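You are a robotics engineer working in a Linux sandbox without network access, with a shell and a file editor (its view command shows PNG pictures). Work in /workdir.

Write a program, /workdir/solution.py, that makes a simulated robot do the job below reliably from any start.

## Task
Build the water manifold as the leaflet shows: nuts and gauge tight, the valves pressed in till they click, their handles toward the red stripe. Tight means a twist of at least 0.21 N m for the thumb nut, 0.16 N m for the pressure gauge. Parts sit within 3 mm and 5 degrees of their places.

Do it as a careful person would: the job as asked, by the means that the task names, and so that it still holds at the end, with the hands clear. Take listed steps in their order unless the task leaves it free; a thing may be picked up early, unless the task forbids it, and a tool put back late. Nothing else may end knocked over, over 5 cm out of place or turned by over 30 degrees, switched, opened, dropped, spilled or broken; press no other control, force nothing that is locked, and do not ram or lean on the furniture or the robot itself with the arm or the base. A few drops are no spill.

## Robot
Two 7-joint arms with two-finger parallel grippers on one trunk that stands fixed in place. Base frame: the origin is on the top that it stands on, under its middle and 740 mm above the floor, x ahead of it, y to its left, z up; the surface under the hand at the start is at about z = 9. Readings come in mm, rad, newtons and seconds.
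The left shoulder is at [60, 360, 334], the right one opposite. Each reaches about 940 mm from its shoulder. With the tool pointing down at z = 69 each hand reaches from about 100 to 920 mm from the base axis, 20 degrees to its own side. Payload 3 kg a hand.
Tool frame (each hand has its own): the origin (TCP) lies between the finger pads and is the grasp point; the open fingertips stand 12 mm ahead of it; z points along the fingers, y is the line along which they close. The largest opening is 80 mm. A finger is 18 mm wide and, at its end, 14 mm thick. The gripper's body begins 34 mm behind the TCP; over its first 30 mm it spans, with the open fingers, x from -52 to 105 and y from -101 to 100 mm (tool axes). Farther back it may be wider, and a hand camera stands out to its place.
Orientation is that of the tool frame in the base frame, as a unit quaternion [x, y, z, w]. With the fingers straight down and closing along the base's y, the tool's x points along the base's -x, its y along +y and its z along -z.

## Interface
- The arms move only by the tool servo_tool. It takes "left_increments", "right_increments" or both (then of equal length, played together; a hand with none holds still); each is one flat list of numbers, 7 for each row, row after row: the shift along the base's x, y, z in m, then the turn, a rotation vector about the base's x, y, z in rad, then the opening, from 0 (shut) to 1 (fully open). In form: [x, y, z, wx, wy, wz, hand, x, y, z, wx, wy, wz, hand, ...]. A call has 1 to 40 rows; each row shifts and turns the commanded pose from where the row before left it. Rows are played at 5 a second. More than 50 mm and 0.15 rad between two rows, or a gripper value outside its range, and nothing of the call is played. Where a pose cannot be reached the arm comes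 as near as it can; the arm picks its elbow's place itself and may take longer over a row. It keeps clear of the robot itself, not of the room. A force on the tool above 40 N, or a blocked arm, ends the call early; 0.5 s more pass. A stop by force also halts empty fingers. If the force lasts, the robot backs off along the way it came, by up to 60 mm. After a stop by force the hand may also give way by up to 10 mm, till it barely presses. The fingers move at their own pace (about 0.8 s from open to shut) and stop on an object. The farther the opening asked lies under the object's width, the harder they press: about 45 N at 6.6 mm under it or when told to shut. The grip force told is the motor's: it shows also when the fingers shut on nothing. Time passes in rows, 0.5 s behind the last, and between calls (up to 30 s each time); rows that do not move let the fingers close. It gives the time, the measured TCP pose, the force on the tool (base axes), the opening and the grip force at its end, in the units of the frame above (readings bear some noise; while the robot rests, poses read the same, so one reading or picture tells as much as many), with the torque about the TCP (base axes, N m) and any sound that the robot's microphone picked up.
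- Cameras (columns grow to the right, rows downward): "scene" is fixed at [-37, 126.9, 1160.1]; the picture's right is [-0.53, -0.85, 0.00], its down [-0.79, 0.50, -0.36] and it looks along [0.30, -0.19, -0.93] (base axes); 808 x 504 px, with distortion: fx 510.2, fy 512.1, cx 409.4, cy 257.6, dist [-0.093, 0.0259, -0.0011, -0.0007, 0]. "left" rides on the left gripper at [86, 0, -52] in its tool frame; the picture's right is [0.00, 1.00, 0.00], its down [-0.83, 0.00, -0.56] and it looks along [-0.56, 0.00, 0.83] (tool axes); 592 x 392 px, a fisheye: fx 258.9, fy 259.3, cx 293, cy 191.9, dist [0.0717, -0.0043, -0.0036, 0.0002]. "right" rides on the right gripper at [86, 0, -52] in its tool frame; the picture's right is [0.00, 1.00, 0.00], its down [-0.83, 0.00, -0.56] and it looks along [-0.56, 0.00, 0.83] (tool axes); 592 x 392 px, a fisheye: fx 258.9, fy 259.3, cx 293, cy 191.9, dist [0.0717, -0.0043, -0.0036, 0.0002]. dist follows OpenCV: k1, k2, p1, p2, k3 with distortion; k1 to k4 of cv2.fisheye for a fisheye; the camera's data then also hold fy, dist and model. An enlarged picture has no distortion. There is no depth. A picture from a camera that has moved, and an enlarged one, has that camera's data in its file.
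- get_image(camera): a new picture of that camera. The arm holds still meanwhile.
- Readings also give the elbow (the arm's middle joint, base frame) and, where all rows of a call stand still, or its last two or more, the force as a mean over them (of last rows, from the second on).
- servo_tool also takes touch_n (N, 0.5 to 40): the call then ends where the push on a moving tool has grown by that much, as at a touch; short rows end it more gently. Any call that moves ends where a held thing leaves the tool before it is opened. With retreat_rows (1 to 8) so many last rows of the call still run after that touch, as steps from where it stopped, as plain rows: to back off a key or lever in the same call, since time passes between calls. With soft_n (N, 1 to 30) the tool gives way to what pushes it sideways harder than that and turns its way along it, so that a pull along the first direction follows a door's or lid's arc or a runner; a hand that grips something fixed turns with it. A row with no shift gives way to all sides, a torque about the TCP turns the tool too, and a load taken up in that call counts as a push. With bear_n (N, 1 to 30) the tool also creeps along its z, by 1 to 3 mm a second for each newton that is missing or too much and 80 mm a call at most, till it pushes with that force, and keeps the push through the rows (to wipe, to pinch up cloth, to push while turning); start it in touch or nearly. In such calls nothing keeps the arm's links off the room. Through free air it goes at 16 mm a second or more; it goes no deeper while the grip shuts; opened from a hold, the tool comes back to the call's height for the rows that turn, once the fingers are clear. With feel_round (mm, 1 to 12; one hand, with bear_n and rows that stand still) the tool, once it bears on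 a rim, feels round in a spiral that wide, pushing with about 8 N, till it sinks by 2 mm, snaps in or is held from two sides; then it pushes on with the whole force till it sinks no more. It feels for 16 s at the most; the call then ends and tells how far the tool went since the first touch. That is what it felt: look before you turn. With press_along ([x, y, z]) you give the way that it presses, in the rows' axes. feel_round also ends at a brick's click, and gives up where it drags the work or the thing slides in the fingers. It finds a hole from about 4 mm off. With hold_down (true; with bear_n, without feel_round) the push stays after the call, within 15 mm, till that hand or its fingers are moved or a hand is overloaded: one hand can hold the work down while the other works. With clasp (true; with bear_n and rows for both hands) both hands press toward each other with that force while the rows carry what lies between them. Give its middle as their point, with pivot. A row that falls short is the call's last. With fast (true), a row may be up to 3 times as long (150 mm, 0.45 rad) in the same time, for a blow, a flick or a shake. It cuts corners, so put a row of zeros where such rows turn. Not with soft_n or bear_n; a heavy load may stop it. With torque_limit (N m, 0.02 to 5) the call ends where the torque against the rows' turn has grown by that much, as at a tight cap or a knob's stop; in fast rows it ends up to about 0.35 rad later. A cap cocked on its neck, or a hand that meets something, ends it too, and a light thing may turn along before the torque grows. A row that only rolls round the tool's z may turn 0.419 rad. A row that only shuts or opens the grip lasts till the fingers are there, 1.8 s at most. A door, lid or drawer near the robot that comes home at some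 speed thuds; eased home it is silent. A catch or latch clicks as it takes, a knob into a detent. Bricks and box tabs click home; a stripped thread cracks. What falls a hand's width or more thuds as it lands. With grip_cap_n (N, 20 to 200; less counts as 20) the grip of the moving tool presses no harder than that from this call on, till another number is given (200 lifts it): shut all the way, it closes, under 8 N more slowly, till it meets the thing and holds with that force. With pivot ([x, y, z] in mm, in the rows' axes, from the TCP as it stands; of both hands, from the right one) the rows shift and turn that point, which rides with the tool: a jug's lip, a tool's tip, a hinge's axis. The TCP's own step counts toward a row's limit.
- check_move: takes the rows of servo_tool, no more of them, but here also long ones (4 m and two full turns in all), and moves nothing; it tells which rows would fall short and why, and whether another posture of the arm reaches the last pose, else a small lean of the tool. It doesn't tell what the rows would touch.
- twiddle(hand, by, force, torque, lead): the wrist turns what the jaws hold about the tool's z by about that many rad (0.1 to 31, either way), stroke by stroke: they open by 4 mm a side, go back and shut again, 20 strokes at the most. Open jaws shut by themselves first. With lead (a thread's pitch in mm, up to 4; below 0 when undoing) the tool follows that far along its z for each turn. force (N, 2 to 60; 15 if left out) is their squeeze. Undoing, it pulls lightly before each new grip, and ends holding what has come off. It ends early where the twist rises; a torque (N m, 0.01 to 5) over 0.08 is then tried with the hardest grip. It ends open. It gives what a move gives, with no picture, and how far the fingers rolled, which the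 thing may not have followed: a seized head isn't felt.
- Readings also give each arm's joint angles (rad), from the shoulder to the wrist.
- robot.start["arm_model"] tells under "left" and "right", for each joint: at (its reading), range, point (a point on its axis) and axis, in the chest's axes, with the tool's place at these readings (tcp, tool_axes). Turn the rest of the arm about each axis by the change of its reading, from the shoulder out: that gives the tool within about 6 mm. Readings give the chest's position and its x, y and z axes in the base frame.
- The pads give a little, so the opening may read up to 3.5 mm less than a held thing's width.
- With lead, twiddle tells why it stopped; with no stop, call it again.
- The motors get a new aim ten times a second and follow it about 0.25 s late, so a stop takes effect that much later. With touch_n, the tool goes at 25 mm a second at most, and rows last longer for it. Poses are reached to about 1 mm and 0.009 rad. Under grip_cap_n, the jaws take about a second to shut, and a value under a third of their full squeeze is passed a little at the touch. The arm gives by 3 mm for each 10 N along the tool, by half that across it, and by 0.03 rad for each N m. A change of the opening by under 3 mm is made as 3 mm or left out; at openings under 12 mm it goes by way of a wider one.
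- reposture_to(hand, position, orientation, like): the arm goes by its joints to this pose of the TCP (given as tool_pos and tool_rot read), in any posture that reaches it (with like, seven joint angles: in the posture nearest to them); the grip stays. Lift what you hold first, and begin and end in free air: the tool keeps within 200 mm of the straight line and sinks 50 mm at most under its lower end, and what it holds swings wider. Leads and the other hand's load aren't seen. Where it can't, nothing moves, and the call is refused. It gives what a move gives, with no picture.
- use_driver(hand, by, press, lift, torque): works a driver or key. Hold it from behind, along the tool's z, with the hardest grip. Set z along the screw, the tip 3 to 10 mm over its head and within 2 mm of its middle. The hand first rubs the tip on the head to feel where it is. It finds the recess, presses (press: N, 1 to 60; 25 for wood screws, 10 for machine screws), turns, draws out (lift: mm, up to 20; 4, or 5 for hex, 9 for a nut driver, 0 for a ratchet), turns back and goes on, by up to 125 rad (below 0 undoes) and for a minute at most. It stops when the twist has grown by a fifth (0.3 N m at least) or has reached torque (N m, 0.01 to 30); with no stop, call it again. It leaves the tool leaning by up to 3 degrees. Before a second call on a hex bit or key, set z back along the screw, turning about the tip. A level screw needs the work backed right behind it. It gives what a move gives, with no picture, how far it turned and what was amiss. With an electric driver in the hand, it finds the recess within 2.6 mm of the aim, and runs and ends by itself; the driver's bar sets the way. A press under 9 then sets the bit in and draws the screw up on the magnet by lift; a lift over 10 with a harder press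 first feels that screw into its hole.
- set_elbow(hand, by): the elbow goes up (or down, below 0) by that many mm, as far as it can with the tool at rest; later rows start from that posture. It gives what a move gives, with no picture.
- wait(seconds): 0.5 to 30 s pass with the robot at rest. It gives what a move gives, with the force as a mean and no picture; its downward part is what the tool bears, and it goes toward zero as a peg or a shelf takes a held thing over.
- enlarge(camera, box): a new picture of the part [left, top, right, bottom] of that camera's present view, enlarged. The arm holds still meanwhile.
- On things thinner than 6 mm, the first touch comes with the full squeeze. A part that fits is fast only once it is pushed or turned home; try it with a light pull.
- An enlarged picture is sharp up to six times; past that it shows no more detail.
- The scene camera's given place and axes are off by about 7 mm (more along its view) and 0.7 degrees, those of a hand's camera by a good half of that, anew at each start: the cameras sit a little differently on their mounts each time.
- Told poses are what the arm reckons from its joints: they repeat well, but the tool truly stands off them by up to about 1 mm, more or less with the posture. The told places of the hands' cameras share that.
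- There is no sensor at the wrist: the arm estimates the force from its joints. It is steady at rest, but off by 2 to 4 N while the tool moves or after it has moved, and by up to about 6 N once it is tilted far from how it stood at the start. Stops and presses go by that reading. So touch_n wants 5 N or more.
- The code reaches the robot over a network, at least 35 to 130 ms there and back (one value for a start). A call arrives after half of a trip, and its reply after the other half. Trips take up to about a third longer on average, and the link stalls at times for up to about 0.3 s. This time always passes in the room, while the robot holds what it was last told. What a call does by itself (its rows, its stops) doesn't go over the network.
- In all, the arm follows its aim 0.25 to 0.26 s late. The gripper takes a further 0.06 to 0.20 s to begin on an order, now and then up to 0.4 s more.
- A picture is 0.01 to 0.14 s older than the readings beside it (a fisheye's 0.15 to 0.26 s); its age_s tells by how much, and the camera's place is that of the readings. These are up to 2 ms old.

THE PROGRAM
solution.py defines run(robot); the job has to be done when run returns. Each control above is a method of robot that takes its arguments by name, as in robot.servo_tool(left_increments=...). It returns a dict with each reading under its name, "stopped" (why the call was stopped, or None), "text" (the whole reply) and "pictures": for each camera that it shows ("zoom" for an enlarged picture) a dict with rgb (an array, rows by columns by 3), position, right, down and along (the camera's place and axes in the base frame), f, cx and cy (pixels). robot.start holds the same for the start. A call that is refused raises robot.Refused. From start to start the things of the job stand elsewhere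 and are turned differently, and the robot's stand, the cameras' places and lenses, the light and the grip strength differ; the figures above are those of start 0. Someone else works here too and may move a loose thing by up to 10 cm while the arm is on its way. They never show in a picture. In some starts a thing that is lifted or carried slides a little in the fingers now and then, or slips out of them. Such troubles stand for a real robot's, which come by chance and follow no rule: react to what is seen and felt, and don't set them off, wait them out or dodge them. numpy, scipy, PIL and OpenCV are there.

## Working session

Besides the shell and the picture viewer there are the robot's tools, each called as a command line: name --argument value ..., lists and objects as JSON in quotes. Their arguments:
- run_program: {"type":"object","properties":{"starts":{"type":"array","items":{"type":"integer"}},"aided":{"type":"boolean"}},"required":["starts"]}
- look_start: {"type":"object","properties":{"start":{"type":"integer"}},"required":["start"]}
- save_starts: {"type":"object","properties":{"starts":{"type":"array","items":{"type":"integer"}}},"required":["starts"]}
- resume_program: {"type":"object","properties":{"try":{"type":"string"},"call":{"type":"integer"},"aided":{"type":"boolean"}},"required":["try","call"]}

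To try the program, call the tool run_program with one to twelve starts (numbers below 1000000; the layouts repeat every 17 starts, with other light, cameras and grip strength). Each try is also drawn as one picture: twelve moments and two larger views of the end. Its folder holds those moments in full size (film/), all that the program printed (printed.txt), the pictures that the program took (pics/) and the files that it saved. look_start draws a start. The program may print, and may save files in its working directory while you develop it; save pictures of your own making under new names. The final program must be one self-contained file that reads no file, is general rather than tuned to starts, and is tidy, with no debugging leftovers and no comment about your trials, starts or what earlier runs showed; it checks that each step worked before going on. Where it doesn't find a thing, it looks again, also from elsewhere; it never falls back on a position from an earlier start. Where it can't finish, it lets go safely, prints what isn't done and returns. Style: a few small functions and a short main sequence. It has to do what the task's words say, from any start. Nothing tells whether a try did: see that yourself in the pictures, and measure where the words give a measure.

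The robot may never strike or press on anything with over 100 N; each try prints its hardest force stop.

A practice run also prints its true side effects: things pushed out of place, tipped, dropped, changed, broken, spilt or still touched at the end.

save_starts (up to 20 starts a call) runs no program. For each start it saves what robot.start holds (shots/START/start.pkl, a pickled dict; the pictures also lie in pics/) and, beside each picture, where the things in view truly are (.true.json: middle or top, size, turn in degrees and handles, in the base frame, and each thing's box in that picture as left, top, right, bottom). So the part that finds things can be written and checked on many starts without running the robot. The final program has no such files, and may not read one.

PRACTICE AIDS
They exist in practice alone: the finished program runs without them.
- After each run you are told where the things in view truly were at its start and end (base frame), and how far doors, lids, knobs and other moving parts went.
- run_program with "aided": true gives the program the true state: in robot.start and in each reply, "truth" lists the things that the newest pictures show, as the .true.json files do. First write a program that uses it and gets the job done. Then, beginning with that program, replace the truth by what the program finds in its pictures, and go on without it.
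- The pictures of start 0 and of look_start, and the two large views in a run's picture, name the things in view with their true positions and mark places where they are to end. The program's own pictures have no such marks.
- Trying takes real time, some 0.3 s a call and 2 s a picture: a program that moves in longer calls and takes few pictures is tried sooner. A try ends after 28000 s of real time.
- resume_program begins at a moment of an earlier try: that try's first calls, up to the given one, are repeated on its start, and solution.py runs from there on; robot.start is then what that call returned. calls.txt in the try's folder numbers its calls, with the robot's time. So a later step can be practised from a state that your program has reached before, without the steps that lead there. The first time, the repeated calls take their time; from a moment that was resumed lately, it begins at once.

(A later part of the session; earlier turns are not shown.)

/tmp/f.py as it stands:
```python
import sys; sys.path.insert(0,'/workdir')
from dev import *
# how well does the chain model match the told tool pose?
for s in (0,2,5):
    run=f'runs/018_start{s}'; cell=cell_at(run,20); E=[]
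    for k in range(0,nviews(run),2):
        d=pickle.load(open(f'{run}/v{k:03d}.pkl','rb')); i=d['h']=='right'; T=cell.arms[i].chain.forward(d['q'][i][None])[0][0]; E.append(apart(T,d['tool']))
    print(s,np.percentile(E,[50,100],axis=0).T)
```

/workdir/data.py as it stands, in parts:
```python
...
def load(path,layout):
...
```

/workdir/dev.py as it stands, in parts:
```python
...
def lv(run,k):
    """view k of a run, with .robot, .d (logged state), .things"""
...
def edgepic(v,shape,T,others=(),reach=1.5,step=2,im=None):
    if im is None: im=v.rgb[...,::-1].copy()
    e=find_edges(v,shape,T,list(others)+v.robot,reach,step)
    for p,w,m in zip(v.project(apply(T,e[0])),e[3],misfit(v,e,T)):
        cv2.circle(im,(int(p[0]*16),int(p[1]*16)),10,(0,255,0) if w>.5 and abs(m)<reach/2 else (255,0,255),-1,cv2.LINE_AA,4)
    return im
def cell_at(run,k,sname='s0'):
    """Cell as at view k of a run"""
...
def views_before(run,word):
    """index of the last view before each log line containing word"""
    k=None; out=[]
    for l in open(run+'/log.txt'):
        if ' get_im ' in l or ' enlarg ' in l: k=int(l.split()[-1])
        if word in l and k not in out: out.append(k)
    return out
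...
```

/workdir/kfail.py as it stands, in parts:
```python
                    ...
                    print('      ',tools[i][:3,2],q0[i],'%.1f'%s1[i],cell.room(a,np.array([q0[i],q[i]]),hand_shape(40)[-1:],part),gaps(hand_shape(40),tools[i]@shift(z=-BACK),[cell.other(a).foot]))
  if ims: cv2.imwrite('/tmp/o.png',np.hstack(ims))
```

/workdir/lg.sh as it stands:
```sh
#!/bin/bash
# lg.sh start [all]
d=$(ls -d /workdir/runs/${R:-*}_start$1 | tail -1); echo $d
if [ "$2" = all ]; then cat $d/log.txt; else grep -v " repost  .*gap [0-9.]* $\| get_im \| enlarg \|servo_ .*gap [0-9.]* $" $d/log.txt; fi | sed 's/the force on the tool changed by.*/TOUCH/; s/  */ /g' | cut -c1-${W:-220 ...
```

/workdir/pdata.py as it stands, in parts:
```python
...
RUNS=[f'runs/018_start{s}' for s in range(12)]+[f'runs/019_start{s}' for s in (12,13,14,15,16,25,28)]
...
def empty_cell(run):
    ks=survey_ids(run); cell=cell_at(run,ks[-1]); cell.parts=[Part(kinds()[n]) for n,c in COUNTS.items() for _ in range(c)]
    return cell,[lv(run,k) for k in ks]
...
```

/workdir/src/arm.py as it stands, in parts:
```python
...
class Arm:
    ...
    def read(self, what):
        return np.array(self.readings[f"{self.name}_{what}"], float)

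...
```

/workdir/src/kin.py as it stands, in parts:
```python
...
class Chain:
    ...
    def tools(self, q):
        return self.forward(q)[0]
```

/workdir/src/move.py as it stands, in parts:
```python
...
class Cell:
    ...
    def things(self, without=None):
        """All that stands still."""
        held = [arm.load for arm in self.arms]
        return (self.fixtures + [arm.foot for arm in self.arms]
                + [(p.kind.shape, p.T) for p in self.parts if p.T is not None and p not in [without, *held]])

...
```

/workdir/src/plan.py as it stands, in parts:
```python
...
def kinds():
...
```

```bash
cd /workdir && export OMP_NUM_THREADS=1 OPENBLAS_NUM_THREADS=1 && cat > /tmp/a.py <<'E'
import sys; sys.path.insert(0,'/workdir')
from pdata import *
cell,_=empty_cell(RUNS[0]); c=cell.arms[0].chain; lo,hi=c.low-.03,c.high+.03
Q=[]
for s in (0,1,2,3,6,7,8,9,11,12,13,14):
    run=f'runs/022_start{s}'; L=[l for l in open(run+'/log.txt').read().split('\n') if l[:1].isdigit()]
    for a,b in zip(L,L[1:]):
        if ' repost ' in a and (' get_im ' in b or ' enlarg ' in b) and a.split()[2]==b.split()[2]:
            d=pickle.load(open(f'{run}/v{int(b.split()[-1]):03d}.pkl','rb')); i=d['h']=='right'; Q.append((s,i,d['q'][i],d['load']))
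q=np.array([x[2] for x in Q]); m=np.minimum(q-lo,hi-q); print(len(q),m.min(0))
for k in np.argsort(m.min(1))[:25]: print(Q[k][0],Q[k][1],q[k],m[k].min().round(2),cell.arms[Q[k][1]].chain.tools(q[k][None])[0][:3,3],Q[k][3])
E
python3 /tmp/a.py; cat t5.py | head -50
```

```text
988 [1.09 0.49 1.2  0.08 0.05 0.06 0.09]
0 True [ 0.42  0.11 -0.66  2.85 -2.82 -0.22 -0.16] 0.05 [ 246.01 -379.78   76.22] None
0 True [-1.19  0.13  0.61  2.81  2.82 -0.24 -1.53] 0.05 [ 210.88 -487.64   76.04] None
12 False [ 0.57  0.25 -0.99  2.53 -2.71 -0.52  0.26] 0.06 [340.13 445.1  124.17] nut
8 True [ 0.37 -1.14 -1.38  2.96 -0.97  1.46 -2.31] 0.08 [ 221.12 -485.43  143.09] None
13 False [-0.1   0.03 -0.56  2.95  0.12  0.17  0.71] 0.09 [309.83 565.04  75.33] None
6 False [ 0.81  0.05  0.4   2.82 -0.48  0.49 -3.56] 0.09 [178.68  57.23  77.95] None
11 False [ 0.17 -0.2  -0.07  2.94  0.48  0.42 -1.9 ] 0.1 [384.98 320.88 129.62] blue bar
0 True [ 0.35 -0.06 -0.61  2.94 -0.13  0.25 -0.41] 0.1 [ 381.91 -435.31   94.96] None
9 False [-0.51 -0.26  0.76  2.94  0.44  0.43 -1.73] 0.1 [384.5  317.32 129.44] blue bar
0 False [-0.58  0.04  0.37  2.94 -0.07  0.17 -1.1 ] 0.1 [381.79 421.36  75.43] None
7 False [-0.67  0.09  0.08  2.93 -0.54  0.89 -0.08] 0.1 [174.61 498.88  61.12] None
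6 False [ 0.35  0.04 -0.31  2.9   0.05  0.2   0.04] 0.13 [400.17 350.51  80.54] None
8 True [ 0.33  0.56 -1.29  2.9   0.96  1.24 -0.34] 0.13 [ 154.98 -488.48   60.44] None
14 True [ 0.43 -0.02 -0.46  2.9  -0.04  0.26 -0.76] 0.14 [ 403.35 -368.19   94.61] None
11 False [-0.07  0.38 -1.14  2.71 -2.19 -0.44  1.26] 0.14 [207.55 580.07  79.34] None
2 True [ 0.35 -0.02 -0.47  2.89 -0.03  0.27 -0.18] 0.14 [ 404.06 -396.83   95.84] None
1 True [ 1.29  0.14 -0.14  2.89  2.22 -0.29 -0.38] 0.15 [ 243.5  -241.92   83.71] None
2 False [ 0.51 -0.36  0.04  2.89  1.69  0.74 -2.14] 0.15 [351.28  98.97 223.76] None
7 True [ 0.42 -0.01 -0.48  2.88 -0.03  0.27 -0.82] 0.15 [ 407.37 -380.35   95.33] None
0 True [ 0.51 -1.12 -1.31  2.88 -0.98  1.52  0.56] 0.15 [ 244.29 -503.02  160.93] None
12 False [-0.26 -0.17 -0.01  2.88 -0.11  0.69 -0.17] 0.15 [342.71 445.44 122.84] strap
7 False [ 0.65 -0.22  0.2   2.88  0.08  0.47  0.77] 0.15 [296.13 101.29 150.53] red valve
8 True [ 0.14 -0.01 -0.33  2.88 -0.01  0.27 -0.72] 0.15 [ 402.86 -421.52   95.05] None
1 True [-0.04  0.36  1.17  2.74  2.21 -0.42 -2.72] 0.15 [ 219.07 -161.28   79.94] None
13 False [ 0.59 -0.21  0.41  2.88 -0.09  0.67 -0.51] 0.16 [245.68 117.46 130.9 ] red bar

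def run(robot):
    cell=Cell(robot); rng=np.random.default_rng(int(robot.start['left_tool_pos'][1]*10)%1000)
    cell.unseen[0]=([box(None,(100,900),(-900,1100),(0,83)),box(None,(520,900),(-900,1100),(0,265))],np.eye(4))
    env=[(TABLE,np.eye(4)),(POLE,np.eye(4))]+cell.unseen
    def envroom(arm,q):
        links,room=arm.chain.links(q)[:,:8],gaps(arm.shape(),arm.chain.forward(q)[0],env)
        for solids,T in env:
            for s in solids: room=np.minimum(room,s.height(apply(inv(T),links)).max(2).min(1)-LINK_RADIUS)
        return room
    R=[]
    def attempt(arm,q,tag):
        path=np.linspace(arm.q,q,25)
        if envroom(arm,path)[2:].min()<8: return None
        T=arm.chain.forward(q[None])[0][0]; rec=dict(tag=tag,arm=arm.name,q0=arm.q,q=q,other=cell.other(arm).q,T=T)
        try:
            r=arm.call("reposture_to",hand=arm.name,position=T[:3,3].tolist(),like=q.tolist(),orientation=Rotation.from_matrix(T[:3,:3]).as_quat().tolist())
            rec.update(ok=True,stopped=r['stopped'],q1=arm.q)
        except Trouble as e:
            rec.update(ok=False,why=str(e))
            try:
                row=[*((T-arm.T)[:3,3]/1000),*rotvec(T@inv(arm.T)),1.0]
                rec['check']=robot.check_move(**{arm.name+'_increments':[float(v) for v in row]})['text']
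            except robot.Refused as e: rec['check']='REF '+str(e)
        R.append(rec); return rec['ok']
    def repark(arm):
        for _ in range(30):
            lean=rng.uniform(-1.0,-0.1); q=np.array([rng.uniform(-1.4,1.4),lean,0,rng.uniform(1.8,2.6),0,rng.uniform(.6,1.4),rng.uniform(-1.5,0)])
            if cell.room(arm,np.linspace(arm.q,q,12)[3:],with_other=True).min()>10 and envroom(arm,q[None])[0]>50 and attempt(arm,q,'park'): return True
    for rnd in range(22):
        arm=cell.arms[rnd%2]; other=cell.other(arm); repark(other)
        own=rnd%6>=4
        base=(arm if own else other).chain.point[0]*[1,1,0]
        n=80; d=rng.uniform(110,300 if own else 250,n); th=rng.uniform(-1.1,1.1,n)
        P=base+np.stack([d*np.cos(th),d*np.sin(th),rng.uniform(105,150,n)],1)
        tools=np.array([pose(p)@spin(Z,t+rng.normal()*.8)@spin(Y,rng.uniform(0,.9)*(rng.random()<.7))@spin(Z,rng.uniform(0,7))@DOWN for p,t in zip(P,th)])
        q,strain=arm.chain.solve(tools); good=np.isfinite(strain)&(envroom(arm,q)>9)&(cell.room(arm,q,with_other=True)>-12)
        c=0
        for k in np.flatnonzero(good):
            if attempt(arm,q[k],'own' if own else 'cross') is not None: c+=1
            if c>=12: break
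        repark(arm)
        pickle.dump(R,open('R.pkl','wb'))
    print(len(R),sum(r['ok'] for r in R))
```

```bash
cd /workdir && export OMP_NUM_THREADS=1 OPENBLAS_NUM_THREADS=1 && R=022 W=170 ./lg.sh 3 | sed -n '/SAVED s1/,$p' | grep -v REFUSED | head -32;  R=022 W=170 ./lg.sh 1 | sed -n '/SAVED s1/,$p' | grep -v REFUSED | head -22; R=022 W=170 ./lg.sh 11 | sed -n '/SAVED s1/,$p' | grep -v REFUSED | head -24
```

```text
SAVED s1 call 93
 # search red bar [417. 397.86 22.23] [-0. -0. 1.] score 1.74 ERR [ 0. -0.1 -0.8] tilt 0/0
 # search strap [477.06 552.99 8.39] [0. 0. 1.] score 1.57 ERR [ 0.1 -0. -0.6] tilt 0/0
 # pick red bar left 41 [ 0. 8. 20.] [ 0. 0. -1.] [-0. -0. -1.]
 # last look [ 1.33 0.8 -0. ] [ 0. 0. -0.41] q 0.13 ERR [ 1.4 0.6 -0.8] tilt 0/0
 # TROUBLE the red bar has been moved
 # search red bar [364.65 413.48 22.35] [0. 0. 1.] score 1.57 ERR [ 0.6 0.5 -0.6] tilt 0/0
 # search strap [477.02 553.53 8.42] [-0. 0. 1.] score 1.47 ERR [ 0. 0.5 -0.6] tilt 0/0
 # TROUBLE the red bar has been moved
 # search red bar [364.44 413.35 22.14] [0. 0. 1.] score 1.63 ERR [ 0.4 0.4 -0.9] tilt 0/0
 # search strap [476.49 553.49 8.25] [ 0. -0. 1.] score 1.41 ERR [-0.5 0.5 -0.8] tilt 0/0
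 # drag red bar right [364.44 413.35 22.14] [ 30.64 -25.71 0. ]
127 252s/506 R servo_ {'touch_n': 6} d=[ 0. 0. -80.] [351.9 406.9 60.8] F [1.2 0.8 1.4] gap 0.0 stopped in row 21 (right hand): TOUCH
 # TROUBLE the red bar lay in a tight spot
 # search red bar [390.09 401.97 22.48] [ 0. -0. 1.] score 1.65 ERR [ 0.1 -0. -0.5] tilt 0/0
 # search strap [255.88 550.16 8.68] [-0. -0. 1.] score 1.32 ERR [ 0.9 0.2 -0.3] tilt 0/0
 # search strap [476.9 552.86 8.15] [ 0. -0. 1.] score 1.56 ERR [-0.1 -0.1 -0.9] tilt 0/0
 # pick red bar left 41 [ 0. 8. 20.] [ 0. 0.26 -0.97] [ 0.25 0.07 -0.97]
 # last look [-0.5 0.29 0. ] [-0. 0. 0.18] q 0.85 ERR [-0.4 0.3 -0.5] tilt 0/0
 # hold red bar [ 0. 0. -0.] [ 0. -0. 0.] q 0.00 ERR [-0.2 0.7 -0.2] tilt 0/0
 # slid? [-9.38 0.07 6.58] [ 0.01 -19.77 0.04] q 0.36 ERR [ 2.1 1.4 -1.2] tilt 20/0
 # TROUBLE reposture_to was refused: it found no way there; nothing moved
 # TROUBLE reposture_to was refused: it found no way there; nothing moved
 # TROUBLE reposture_to was refused: it found no way there; nothing moved
 # TROUBLE reposture_to was refused: it found no way there; nothing moved
 # TROUBLE reposture_to was refused: it found no way there; nothing moved
164 403s/889 L servo_ {'touch_n': 6} d=[ 0. 0. -98.63] [465.4 360.3 19.7] F [-2.1 0.7 -0.9] gap 30.1 stopped in row 32 (left hand): TOUCH
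 # END hot water manifold [167.4 300.4 22.7] 0.0 0
 # END cold water manifold [44.5 12. 48.8] -90.0 0
 # END clamp strap [-37.3 489.6 8.6] 170.0 0
 # END clamp strap [184.7 493.5 8.6] 118.0 0
 # END hot outlet valve [ 201.3 -200.5 11.9] 100.0 91
SAVED s1 call 92
 # search red bar [360.49 647.88 22.5 ] [0. 0. 1.] score 1.75 ERR [ 0.5 0.9 -0.5] tilt 0/0
 # search strap [544.88 765.08 8.48] [-0. -0. 1.] score 1.61 ERR [-0.1 0.1 -0.5] tilt 0/0
 # pick red bar left 41 [ 0. 8. 20.] [ 0. -0.26 -0.97] [ 0.26 0. -0.97]
 # last look [-0.45 0.21 0. ] [-0. 0. 0.08] q 0.95 ERR [ 0. 1.1 -0.5] tilt 0/0
 # hold red bar [-0.04 -0. -0.17] [0. 0.05 0. ] q 0.28 ERR [ 0.4 0.2 -0.5] tilt 0/0
 # slid? [ -9.93 -0.13 -11.8 ] [ -0.01 -18.77 -0.05] q 0.59 ERR [0.3 0. 8. ] tilt 19/0
 # meet 29 [ 0. -20. 20.] [0. 0. 1.] [[ -0.32 -0.95 0.06]
 [398.29 -63.08 200.16]]
 # hold red bar [ 0.04 -0.08 0.01] [-0. -0.02 -0.01] q 0.69 ERR [4.5 6.5 0.3] tilt 94/91
 # taker sees [ 0. 0.01 -0.01] [0.01 0. 0.01] q 0.47 ERR [4.5 6.5 0.3] tilt 94/91
 # hold red bar [-0. 0. 0.] [ 0. -0. -0.] q 0.00 ERR [4. 4.1 0.4] tilt 94/92
 # slid? [ 6.09 -0.01 4.59] [ -0. -18.91 -0.02] q 0.62 ERR [3.3 3.6 0.3] tilt 97/92
 # meet 29 [ 0. 8. 20.] [ 0. -0.26 -0.97] [[ 0.1 0.73 -0.67]
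 [375.54 -28.3 223.23]]
 # hold red bar [ 0. -0.09 -0.01] [ 0. 0.01 -0.04] q 0.31 ERR [-0.6 2.1 -4.5] tilt 113/142
 # slid? [-12. 0.03 9.21] [-0. 10.35 0.04] q 0.41 ERR [ 3.3 16.5 -6.6] tilt 124/142
 # taker sees [ 0.01 -0.01 -0. ] [ 0. 0. -0.03] q 0.00 ERR [-0.6 2.1 -4.5] tilt 113/142
141 281s/663 L servo_ {'touch_n': 8} d=[ -5.86 -19.98 3.4 ] [388.1 -1. 242. ] F [2. 3.4 0.4] gap 42.0 stopped in row 5 (left hand): TOUCH
 # TROUBLE the red bar was not where the fingers went
 # meet 29 [ 0. 8. 20.] [ 0. -0.26 -0.97] [[ -0.12 0.84 -0.53]
 [ 413.73 -180.41 214.42]]
SAVED s1 call 93
 # search red bar [202.78 579.11 22.1 ] [ 0. -0. 1.] score 1.74 ERR [-0.2 0.1 -0.9] tilt 0/0
 # search strap [175.07 693.36 8.28] [-0. 0. 1.] score 1.80 ERR [ 0.1 0.4 -0.7] tilt 0/0
 # pick red bar left 41 [ 0. 8. 20.] [ 0. 0. -1.] [ 0. 0. -1.]
 # last look [ 2.5 1.47 -0. ] [-0. -0. -1.67] q 0.14 ERR [ 2.2 1.9 -0.9] tilt 0/0
 # TROUBLE the red bar has been moved
 # search red bar [267.11 566.6 22.64] [0. 0. 1.] score 1.67 ERR [-0.9 -0.4 -0.4] tilt 0/0
 # search strap [174.88 693.39 8.41] [-0. 0. 1.] score 1.72 ERR [-0.1 0.4 -0.6] tilt 0/0
 # TROUBLE the red bar has been moved
 # search red bar [267.23 566.99 22.53] [0. 0. 1.] score 1.81 ERR [-0.8 -0. -0.5] tilt 0/0
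 # search strap [175.01 693.63 8.47] [-0. -0. 1.] score 1.80 ERR [ 0. 0.6 -0.5] tilt 0/0
 # drag red bar left [267.23 566.99 22.53] [30.64 25.71 0. ]
120 247s/520 L servo_ {'touch_n': 6} d=[ 0. 0. -80.] [282.9 571.6 60.3] F [-0.8 -0.2 -2. ] gap 0.0 stopped in row 21 (left hand): TOUCH
 # TROUBLE the red bar lay in a tight spot
 # search red bar [296.57 593.51 22.31] [0. 0. 1.] score 1.77 ERR [-0.4 -0.5 -0.7] tilt 0/0
 # search strap [174.8 693.66 8.3 ] [-0. 0. 1.] score 1.88 ERR [-0.2 0.7 -0.7] tilt 0/0
 # pick red bar left 41 [ 0. 8. 20.] [ 0. -0.26 -0.97] [ 0.25 0.05 -0.97]
 # last look [0.81 0.03 0. ] [-0. 0. 0.07] q 0.91 ERR [ 0.4 -0.5 -0.7] tilt 0/0
 # hold red bar [-0. 0. -0.] [-0. -0. -0.] q 0.00 ERR [ 0.7 -0.2 -1. ] tilt 0/0
 # slid? [-6.36 0.1 1.38] [ 0. -17.31 0.02] q 0.44 ERR [ 1. 0. -5.5] tilt 17/0
 # TROUBLE the left arm has no free way
142 328s/826 L servo_ {'touch_n': 6} d=[ 0. 0. -98.63] [452.3 609.8 19.5] F [ 0.5 -0.7 -0.6] gap 30.1 stopped in row 32 (left hand): TOUCH
 # search red bar [446.94 609.7 22.33] [-0. -0. 1.] score 1.77 ERR [-0.1 -0.3 -0.7] tilt 0/0
 # pick red bar left 41 [ 0. 9.55 25.8 ] [ 0. -0.26 -0.97] [ 0.26 -0. -0.97]
```

```bash
cd /workdir && export OMP_NUM_THREADS=1 OPENBLAS_NUM_THREADS=1 && cat > /tmp/a.py <<'E'
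import sys; sys.path.insert(0,'/workdir')
from pdata import *
ims=[]
for s,n in ((3,0),(1,0),(11,0),(12,0),(1,1),(2,0)):
    run=f'runs/022_start{s}'; ks=views_before(run,'slid?')
    if len(ks)<=n: ims.append(ims[0]*0); continue
    k=ks[n]; v=lv(run,k); kind=kinds()[v.d['load']]; cell=cell_at(run,k)
    print(s,k,v.d['load'],v.d['hold'][:3,3],v.d['hold'][:3,2])
    ims.append(edgepic(v,kind.shape,v.tool@inv(v.d['hold']),cell.things(),1.5,2))
cv2.imwrite('/tmp/o.png',np.vstack([np.hstack(ims[i:i+3]) for i in range(0,len(ims),3)]))
E
python3 /tmp/a.py
```

```text
3 35 red bar [ 0.    7.63 19.64] [ 0.    0.26 -0.97]
1 28 red bar [ 0.    8.74 20.23] [ 0.   -0.26 -0.97]
11 20 blue bar [ 0.    8.47 20.08] [ 0.   -0.26 -0.97]
12 28 red bar [ 0.    7.62 20.07] [ 0.   -0.26 -0.97]
1 31 red bar [  0.   -20.51  19.36] [0. 0. 1.]
2 28 red bar [ 0.    8.27 19.95] [ 0.  0. -1.]
```

View /tmp/o.png

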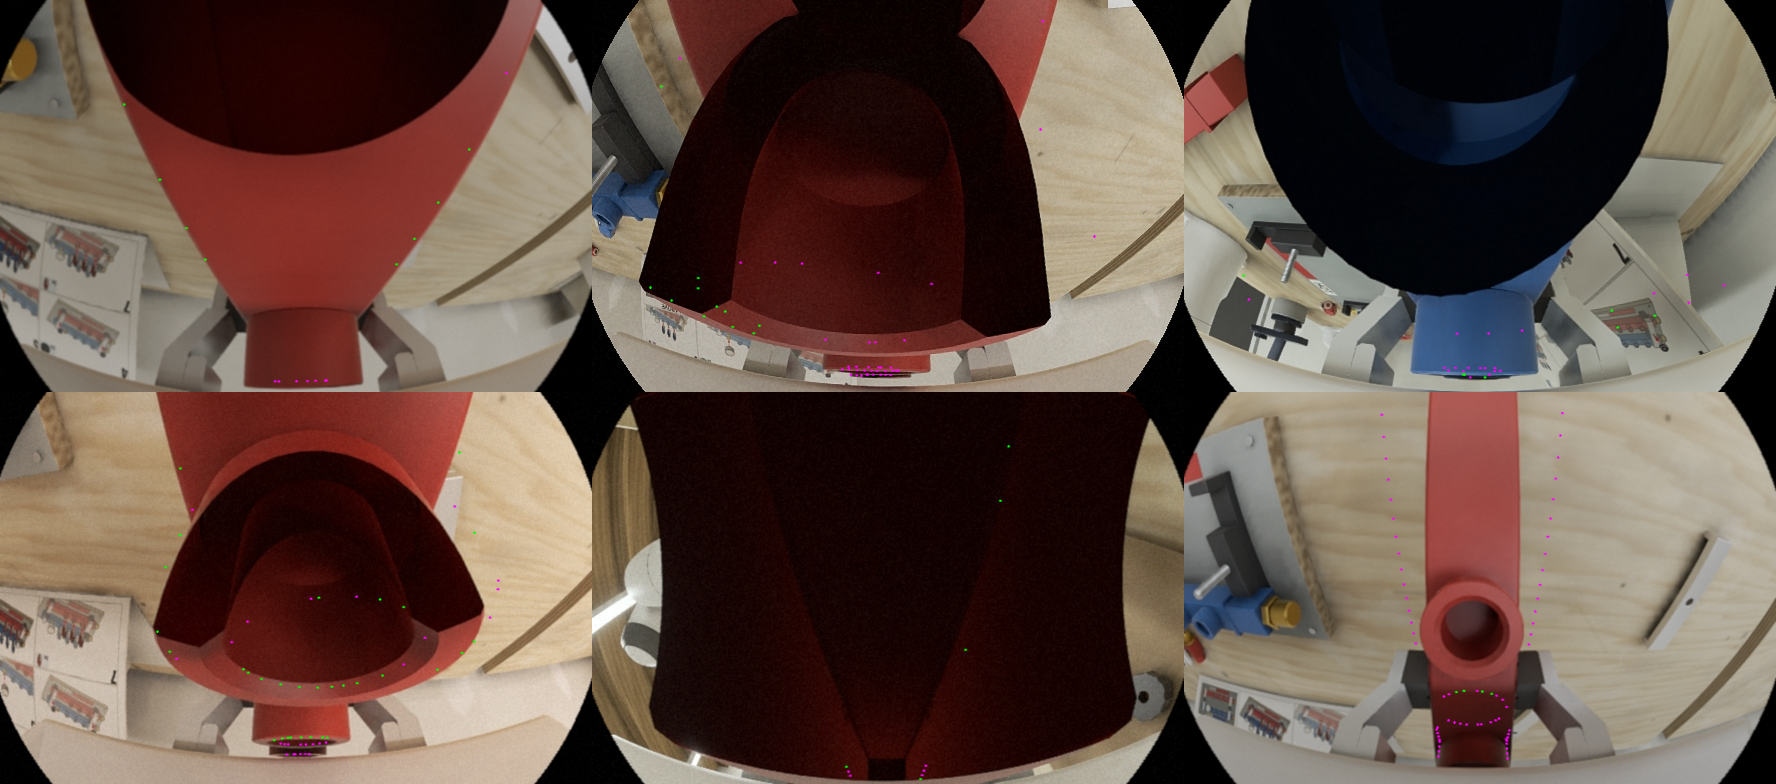

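```bash
cd /workdir && export OMP_NUM_THREADS=1 OPENBLAS_NUM_THREADS=1 && R=022 W=150 ./lg.sh 2 | sed -n '/SAVED s1 /,/SAVED s2/p' | grep -v "REFUSED\|^ \[" | head -32;  R=022 W=170 ./lg.sh 12 | sed -n '/SAVED s6/,$p' | grep -v "REFUSED\|END\|^ \[\|search [br]" | head -70
```

```text
SAVED s1 call 93
 # search red bar [294.81 292.26 22.28] [-0. 0. 1.] score 1.74 ERR [-0.2 0.3 -0.7] tilt 0/0
 # search strap [331.76 497.78 8.41] [-0. -0. 1.] score 1.53 ERR [-0.2 -0.2 -0.6] tilt 0/0
 # pick red bar right 41 [ 0. 8. 20.] [ 0. 0. -1.] [ 0. 0. -1.]
 # last look [-0.28 0.07 0. ] [-0. 0. 0.13] q 0.95 ERR [-0.5 0.4 -0.7] tilt 0/0
 # hold red bar [ 0.02 0.01 -0. ] [ 0. -0.02 0. ] q 0.07 ERR [-0.5 -0.2 -0.5] tilt 1/29
 # slid? [-11.71 0.01 3.25] [ -0.01 -27.81 -0.11] q 0.96 ERR [-0.8 -0.2 -0.5] tilt 28/29
 # meet 29 [ 0. -50. 20.] [0. 0.26 0.97] [[ 0.08 1. -0.01]
 # meet 29 [ 0. -50. 20.] [ 0. -0. 1.] [[ 0.12 0.92 -0.38]
 # meet 29 [ 0. -50. 20.] [0. 0. 1.] [[ 0.08 1. -0.01]
 # hold red bar [-0.11 0.18 0.1 ] [ 0. -0.12 0. ] q 0.77 ERR [ 1.3 -0.5 0. ] tilt 82/82
 # taker sees [-0.21 0.04 -0.13] [0.07 0.09 0.12] q 0.88 ERR [ 1.3 -0.4 -0.2] tilt 82/82
 # hold red bar [ 0. -0. -0.] [ 0. -0. -0.] q 0.00 ERR [ 1.5 -0.4 0.8] tilt 82/82
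 # slid? [ 13.46 0.01 -15.35] [ 0. -17.42 0. ] q 0.28 ERR [ 0.1 20.9 -0.3] tilt 86/82
 # meet 29 [ 0. 8. 20.] [ 0. 0. -1.] [[ 0.24 -0.94 -0.23]
 # meet 29 [ 0. 8. 20.] [ 0. -0.26 -0.97] [[ -0.14 -0.89 -0.43]
 # meet 29 [ 0. 8. 26.] [ 0. 0. -1.] [[ 0.43 -0.88 -0.2 ]
 # meet 29 [ 0. 9.55 25.8 ] [ 0. -0.26 -0.97] [[ 0.02 -0.81 -0.58]
 # TROUBLE no way was found
 # meet 29 [ 0. 8. 20.] [ 0. 0. -1.] [[ -0.03 -0.99 -0.11]
 # hold red bar [ 0.03 -0.1 -0.09] [ 0. 0.06 -0.02] q 0.53 ERR [ 0.9 19.9 -6.1] tilt 79/96
 # taker sees [ 0.02 0.01 -0.06] [ 0.05 -0.02 0.07] q 0.46 ERR [ 0.9 19.9 -6.1] tilt 79/96
154 320s/775 R servo_ {'touch_n': 8} d=[ 0.88 19.89 -3.29] [441. 87.3 213.3] F [ 0. -1.3 2.2] gap 42.1 stopped in row 5 (right hand): TOUCH
 # TROUBLE the red bar was not where the fingers went
 # meet 29 [ 0. 8. 20.] [ 0. 0. -1.] [[ -0. -0.99 -0.16]
 # hold red bar [-0. 0.01 -0.13] [-0. 0.07 0.02] q 0.49 ERR [-2.7 17.9 -3.8] tilt 84/98
 # slid? [-13.6 -0.14 15.46] [ 0.01 17.13 0. ] q 0.99 ERR [ 0.3 -3.2 -0.4] tilt 99/98
 # taker sees [-0.05 0.01 -0.03] [-0.02 -0.06 0.03] q 0.90 ERR [ 0.3 -3.2 -0.3] tilt 99/98
 # hold red bar [ 0.03 -0.08 0.15] [-0. -0.09 -0.02] q 0.19 ERR [ 0.4 -3.3 -0.9] tilt 99/98
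 # slid? [-0.25 0.09 3.14] [0. 1.36 0.02] q 1.00 ERR [ 0.7 -0.1 0.4] tilt 98/98
 # hold red bar [ 0.05 -0.13 -0.11] [-0. 0.05 0.01] q 0.79 ERR [ 0.2 0.8 -0.1] tilt 0/1
 # aim [-2.21 -0.25 -0.08] q 0.31
SAVED s6 call 351
 # search gauge [304.25 191.56 15.8 ] [0.44 0.56 0.7 ] score -0.14 ERR [ 44.2 154.6 -5.2] tilt 45/180
 # search gauge [259.09 37.74 20.96] [-0. -0. -1.] score 1.16 ERR [-0.9 0.7 -0. ] tilt 180/180
 # TROUBLE no gauge was to be seen
 # search gauge [260.21 37.81 20.84] [ 0. 0. -1.] score 1.57 ERR [ 0.2 0.8 -0.2] tilt 180/180
 # pick gauge left 62 [ 0. 0. 27.] [-0. -0. 1.] [ 0. -0. -1.]
 # last look [ 0.54 -0.17 0. ] [0. 0. 0.05] q 0.82 ERR [ 0.7 0.6 -0.2] tilt 180/180
 # hold gauge [ 0.04 -0.01 0.08] [ 0. -0. -0.] q 0.18 ERR [-0.3 0.5 15.3] tilt 180/180
 # slid? [18.34 -0.19 1.14] [ -0. -25.41 -0. ] q 0.48 ERR [ 9. -0.6 16.3] tilt 155/180
 # meet 50 [ 0. 0. 31.] [ 0. 0. -1.] [[ -0.18 -0.96 -0.19]
 # hold gauge [0.04 0.34 0.18] [-0. 0.04 -0.01] q 0.26 ERR [-0.5 17.7 -5.7] tilt 78/101
 # slid? [ 5.91 0.01 10.93] [ 0. -24.1 0.01] q 0.44 ERR [-1.5 12.2 -5.7] tilt 55/101
 # taker sees [-0.04 0.12 0.08] [-0.09 -0.04 -0. ] q 0.18 ERR [-0.5 17.5 -5.9] tilt 78/101
 # TROUBLE the gauge was not where the fingers went
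 # meet 50 [ 0. 0. 31.] [ 0. 0. -1.] [[ 0.24 -0.97 -0.09]
 # hold gauge [ 0.05 -0.04 0.01] [0. 0.03 0. ] q 0.25 ERR [-2.7 16.3 -8.1] tilt 70/91
 # slid? [ 4.62 -0.3 6.73] [ -0. -10.47 -0.01] q 0.46 ERR [-1.7 11.7 -9.8] tilt 60/91
 # taker sees [0.01 0.02 0.01] [-0. 0.01 0. ] q 0.28 ERR [-2.7 16.3 -8.1] tilt 70/91
 # TROUBLE the gauge was not where the fingers went
 # meet 50 [ 0. 0. 31.] [ 0. 0. -1.] [[ 0.18 -0.96 -0.23]
 # hold gauge [ 0.3 -0.1 0.12] [ 0.01 -0.02 0.02] q 0.32 ERR [-1.8 18. -5.4] tilt 78/97
 # slid? [ 3.38 -0.31 7.4 ] [-0. -9.32 -0.01] q 0.46 ERR [-0.9 12.6 -6.9] tilt 69/97
 # taker sees [ 0.13 0.02 -0.05] [0.01 0.11 0. ] q 0.32 ERR [-1.9 18. -5.5] tilt 78/97
 # TROUBLE the gauge was not where the fingers went
 # meet 50 [ 0. 0. 31.] [ 0. 0. -1.] [[ -0.27 -0.88 -0.39]
 # hold gauge [ 0.18 -0.44 0.15] [ 0. -0.07 0. ] q 0.18 ERR [ 3.9 17.3 -3. ] tilt 88/102
 # slid? [ 3.6 -0.22 10.01] [ -0. -17.97 -0. ] q 0.58 ERR [ 2.4 11. -3.6] tilt 70/102
 # taker sees [ 0.02 -0.01 -0.03] [ 0.01 0.02 -0. ] q 0.19 ERR [ 2.4 11. -3.6] tilt 70/102
 # hold gauge [ 0. 0.05 -0.01] [0. 0.01 0. ] q 0.26 ERR [ 1.4 9.3 -10.8] tilt 70/111
 # slid? [ 6.84 -0.05 9.41] [-0. 9.51 -0. ] q 0.37 ERR [ 0.2 19. -13.9] tilt 71/111
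 # hold gauge [0.02 0.06 0.01] [ 0. -0.02 -0. ] q 0.17 ERR [ 7. 2.8 -12.8] tilt 0/41
 # slid? [-0.75 0.14 7.06] [ 0.01 -0.49 -0. ] q 0.32 ERR [ 6.7 3.3 -19.8] tilt 0/41
 # aim [ 0.52 -0.15 0. ] q 0.45
 # hold gauge [0.02 0.01 0.03] [ 0. 0.02 -0. ] q 0.14 ERR [ 6.7 3.1 -11.9] tilt 1/41
 # slid? [ 8.74 0.02 -6.4 ] [-0. 26.67 0. ] q 0.26 ERR [ 6.3 3.7 -7.7] tilt 27/41
 # aim [ 0.6 -0.32 -0.01] q 0.61
 # left [0.01 0.27 1.39]
 # started [ 2.21 1.07 -8.61]
 # pull None [-2. -1. -0.1]
483 1270s/2188 R twiddl {'by': 8.0, 'lead': 1.35, 'torque': 0.27} [388.3 225.3 85.1] F [-2.9 1.7 -1.4] gap 0.0 fingers rolled: 7.156 | strokes: 3 | stopped: the grip shut
 # left [ 3.61 -1.13 -11.01]
484 1272s/2191 R twiddl {'by': 8.0, 'lead': 1.35, 'torque': 0.27} [388.3 225.3 85.1] F [-2.9 1.8 -1.4] gap 0.0 fingers rolled: 0.0 | strokes: 0 | stopped: the jaws are sh
 # left [ 3.61 -1.13 -11.01]
485 1275s/2193 R twiddl {'by': 8.0, 'lead': 1.35, 'torque': 0.27} [388.3 225.3 85.1] F [-2.8 1.4 -1.4] gap 0.0 fingers rolled: 0.0 | strokes: 0 | stopped: the jaws are sh
 # left [ 3.61 -1.13 -11.01]
486 1277s/2195 R twiddl {'by': 8.0, 'lead': 1.35, 'torque': 0.27} [388.3 225.3 85.1] F [-2.7 1.5 -1.2] gap 0.0 fingers rolled: 0.0 | strokes: 0 | stopped: the jaws are sh
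 # left [ 3.61 -1.13 -11.01]
 # sits gauge [-1.52 0.13 -4.46] [ 0.01 0.04 -0.19] q 0.23 ERR [ 4.5 2.9 -34.4] tilt 1/41
 # TROUBLE the gauge does not sit in its place
 # search gauge [411.39 225.26 36.37] [ 0.71 -0. 0.71] score 0.35 ERR [ 69.4 -47.7 -2.6] tilt 45/180
 # search gauge [324.57 204.55 36.26] [ 0.71 -0. 0.71] score 0.29 ERR [-17.4 -68.5 -2.7] tilt 45/180
 # search gauge [280.01 230.16 36.34] [ 0.71 -0. 0.71] score -0.15 ERR [-62. -42.8 -2.7] tilt 45/180
 # search gauge [ 195.97 -435.96 20.95] [-0. 0. 1.] score 0.39 ERR [-146. -709. -18.] tilt 0/180
 # TROUBLE the gauge has been moved
 # search gauge [324.24 140.87 36.15] [ 0.71 -0. 0.71] score 0.03 ERR [ -17.8 -132.1 -2.9] tilt 45/180
 # search gauge [ 53.18 454.2 18.88] [0.71 0. 0.71] score 0.18 ERR [-288.8 181.2 -20.1] tilt 45/180
 # TROUBLE no gauge was to be seen
 # search gauge [492.97 454.43 20.88] [-0. 0. 1.] score 0.36 ERR [151. 181.4 -18.1] tilt 0/180
 # search gauge [ 96.19 689.69 18.85] [0.71 0. 0.71] score 0.21 ERR [-245.8 416.7 -20.1] tilt 45/180
 # TROUBLE no gauge was to be seen
```

```bash
cd /workdir && wc -l src/*.py && cat build.sh
```

```text
   94 src/arm.py
  161 src/find.py
  116 src/geom.py
   92 src/kin.py
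  136 src/main.py
  154 src/move.py
  174 src/plan.py
  147 src/see.py
   80 src/shapes.py
  104 src/view.py
  193 src/work.py
 1451 total
#!/bin/bash
# usage: build.sh [extra dev files]
cd /workdir
for f in geom shapes view see kin arm move find plan work main; do [ -f src/$f.py ] && cat src/$f.py; done > solution.py
for f in $([ $# -gt 0 ] && echo devlog.py) "$@"; do cat $f >> solution.py; done
python3 -c "import ast;ast.parse(open('/workdir/solution.py').read())"
```

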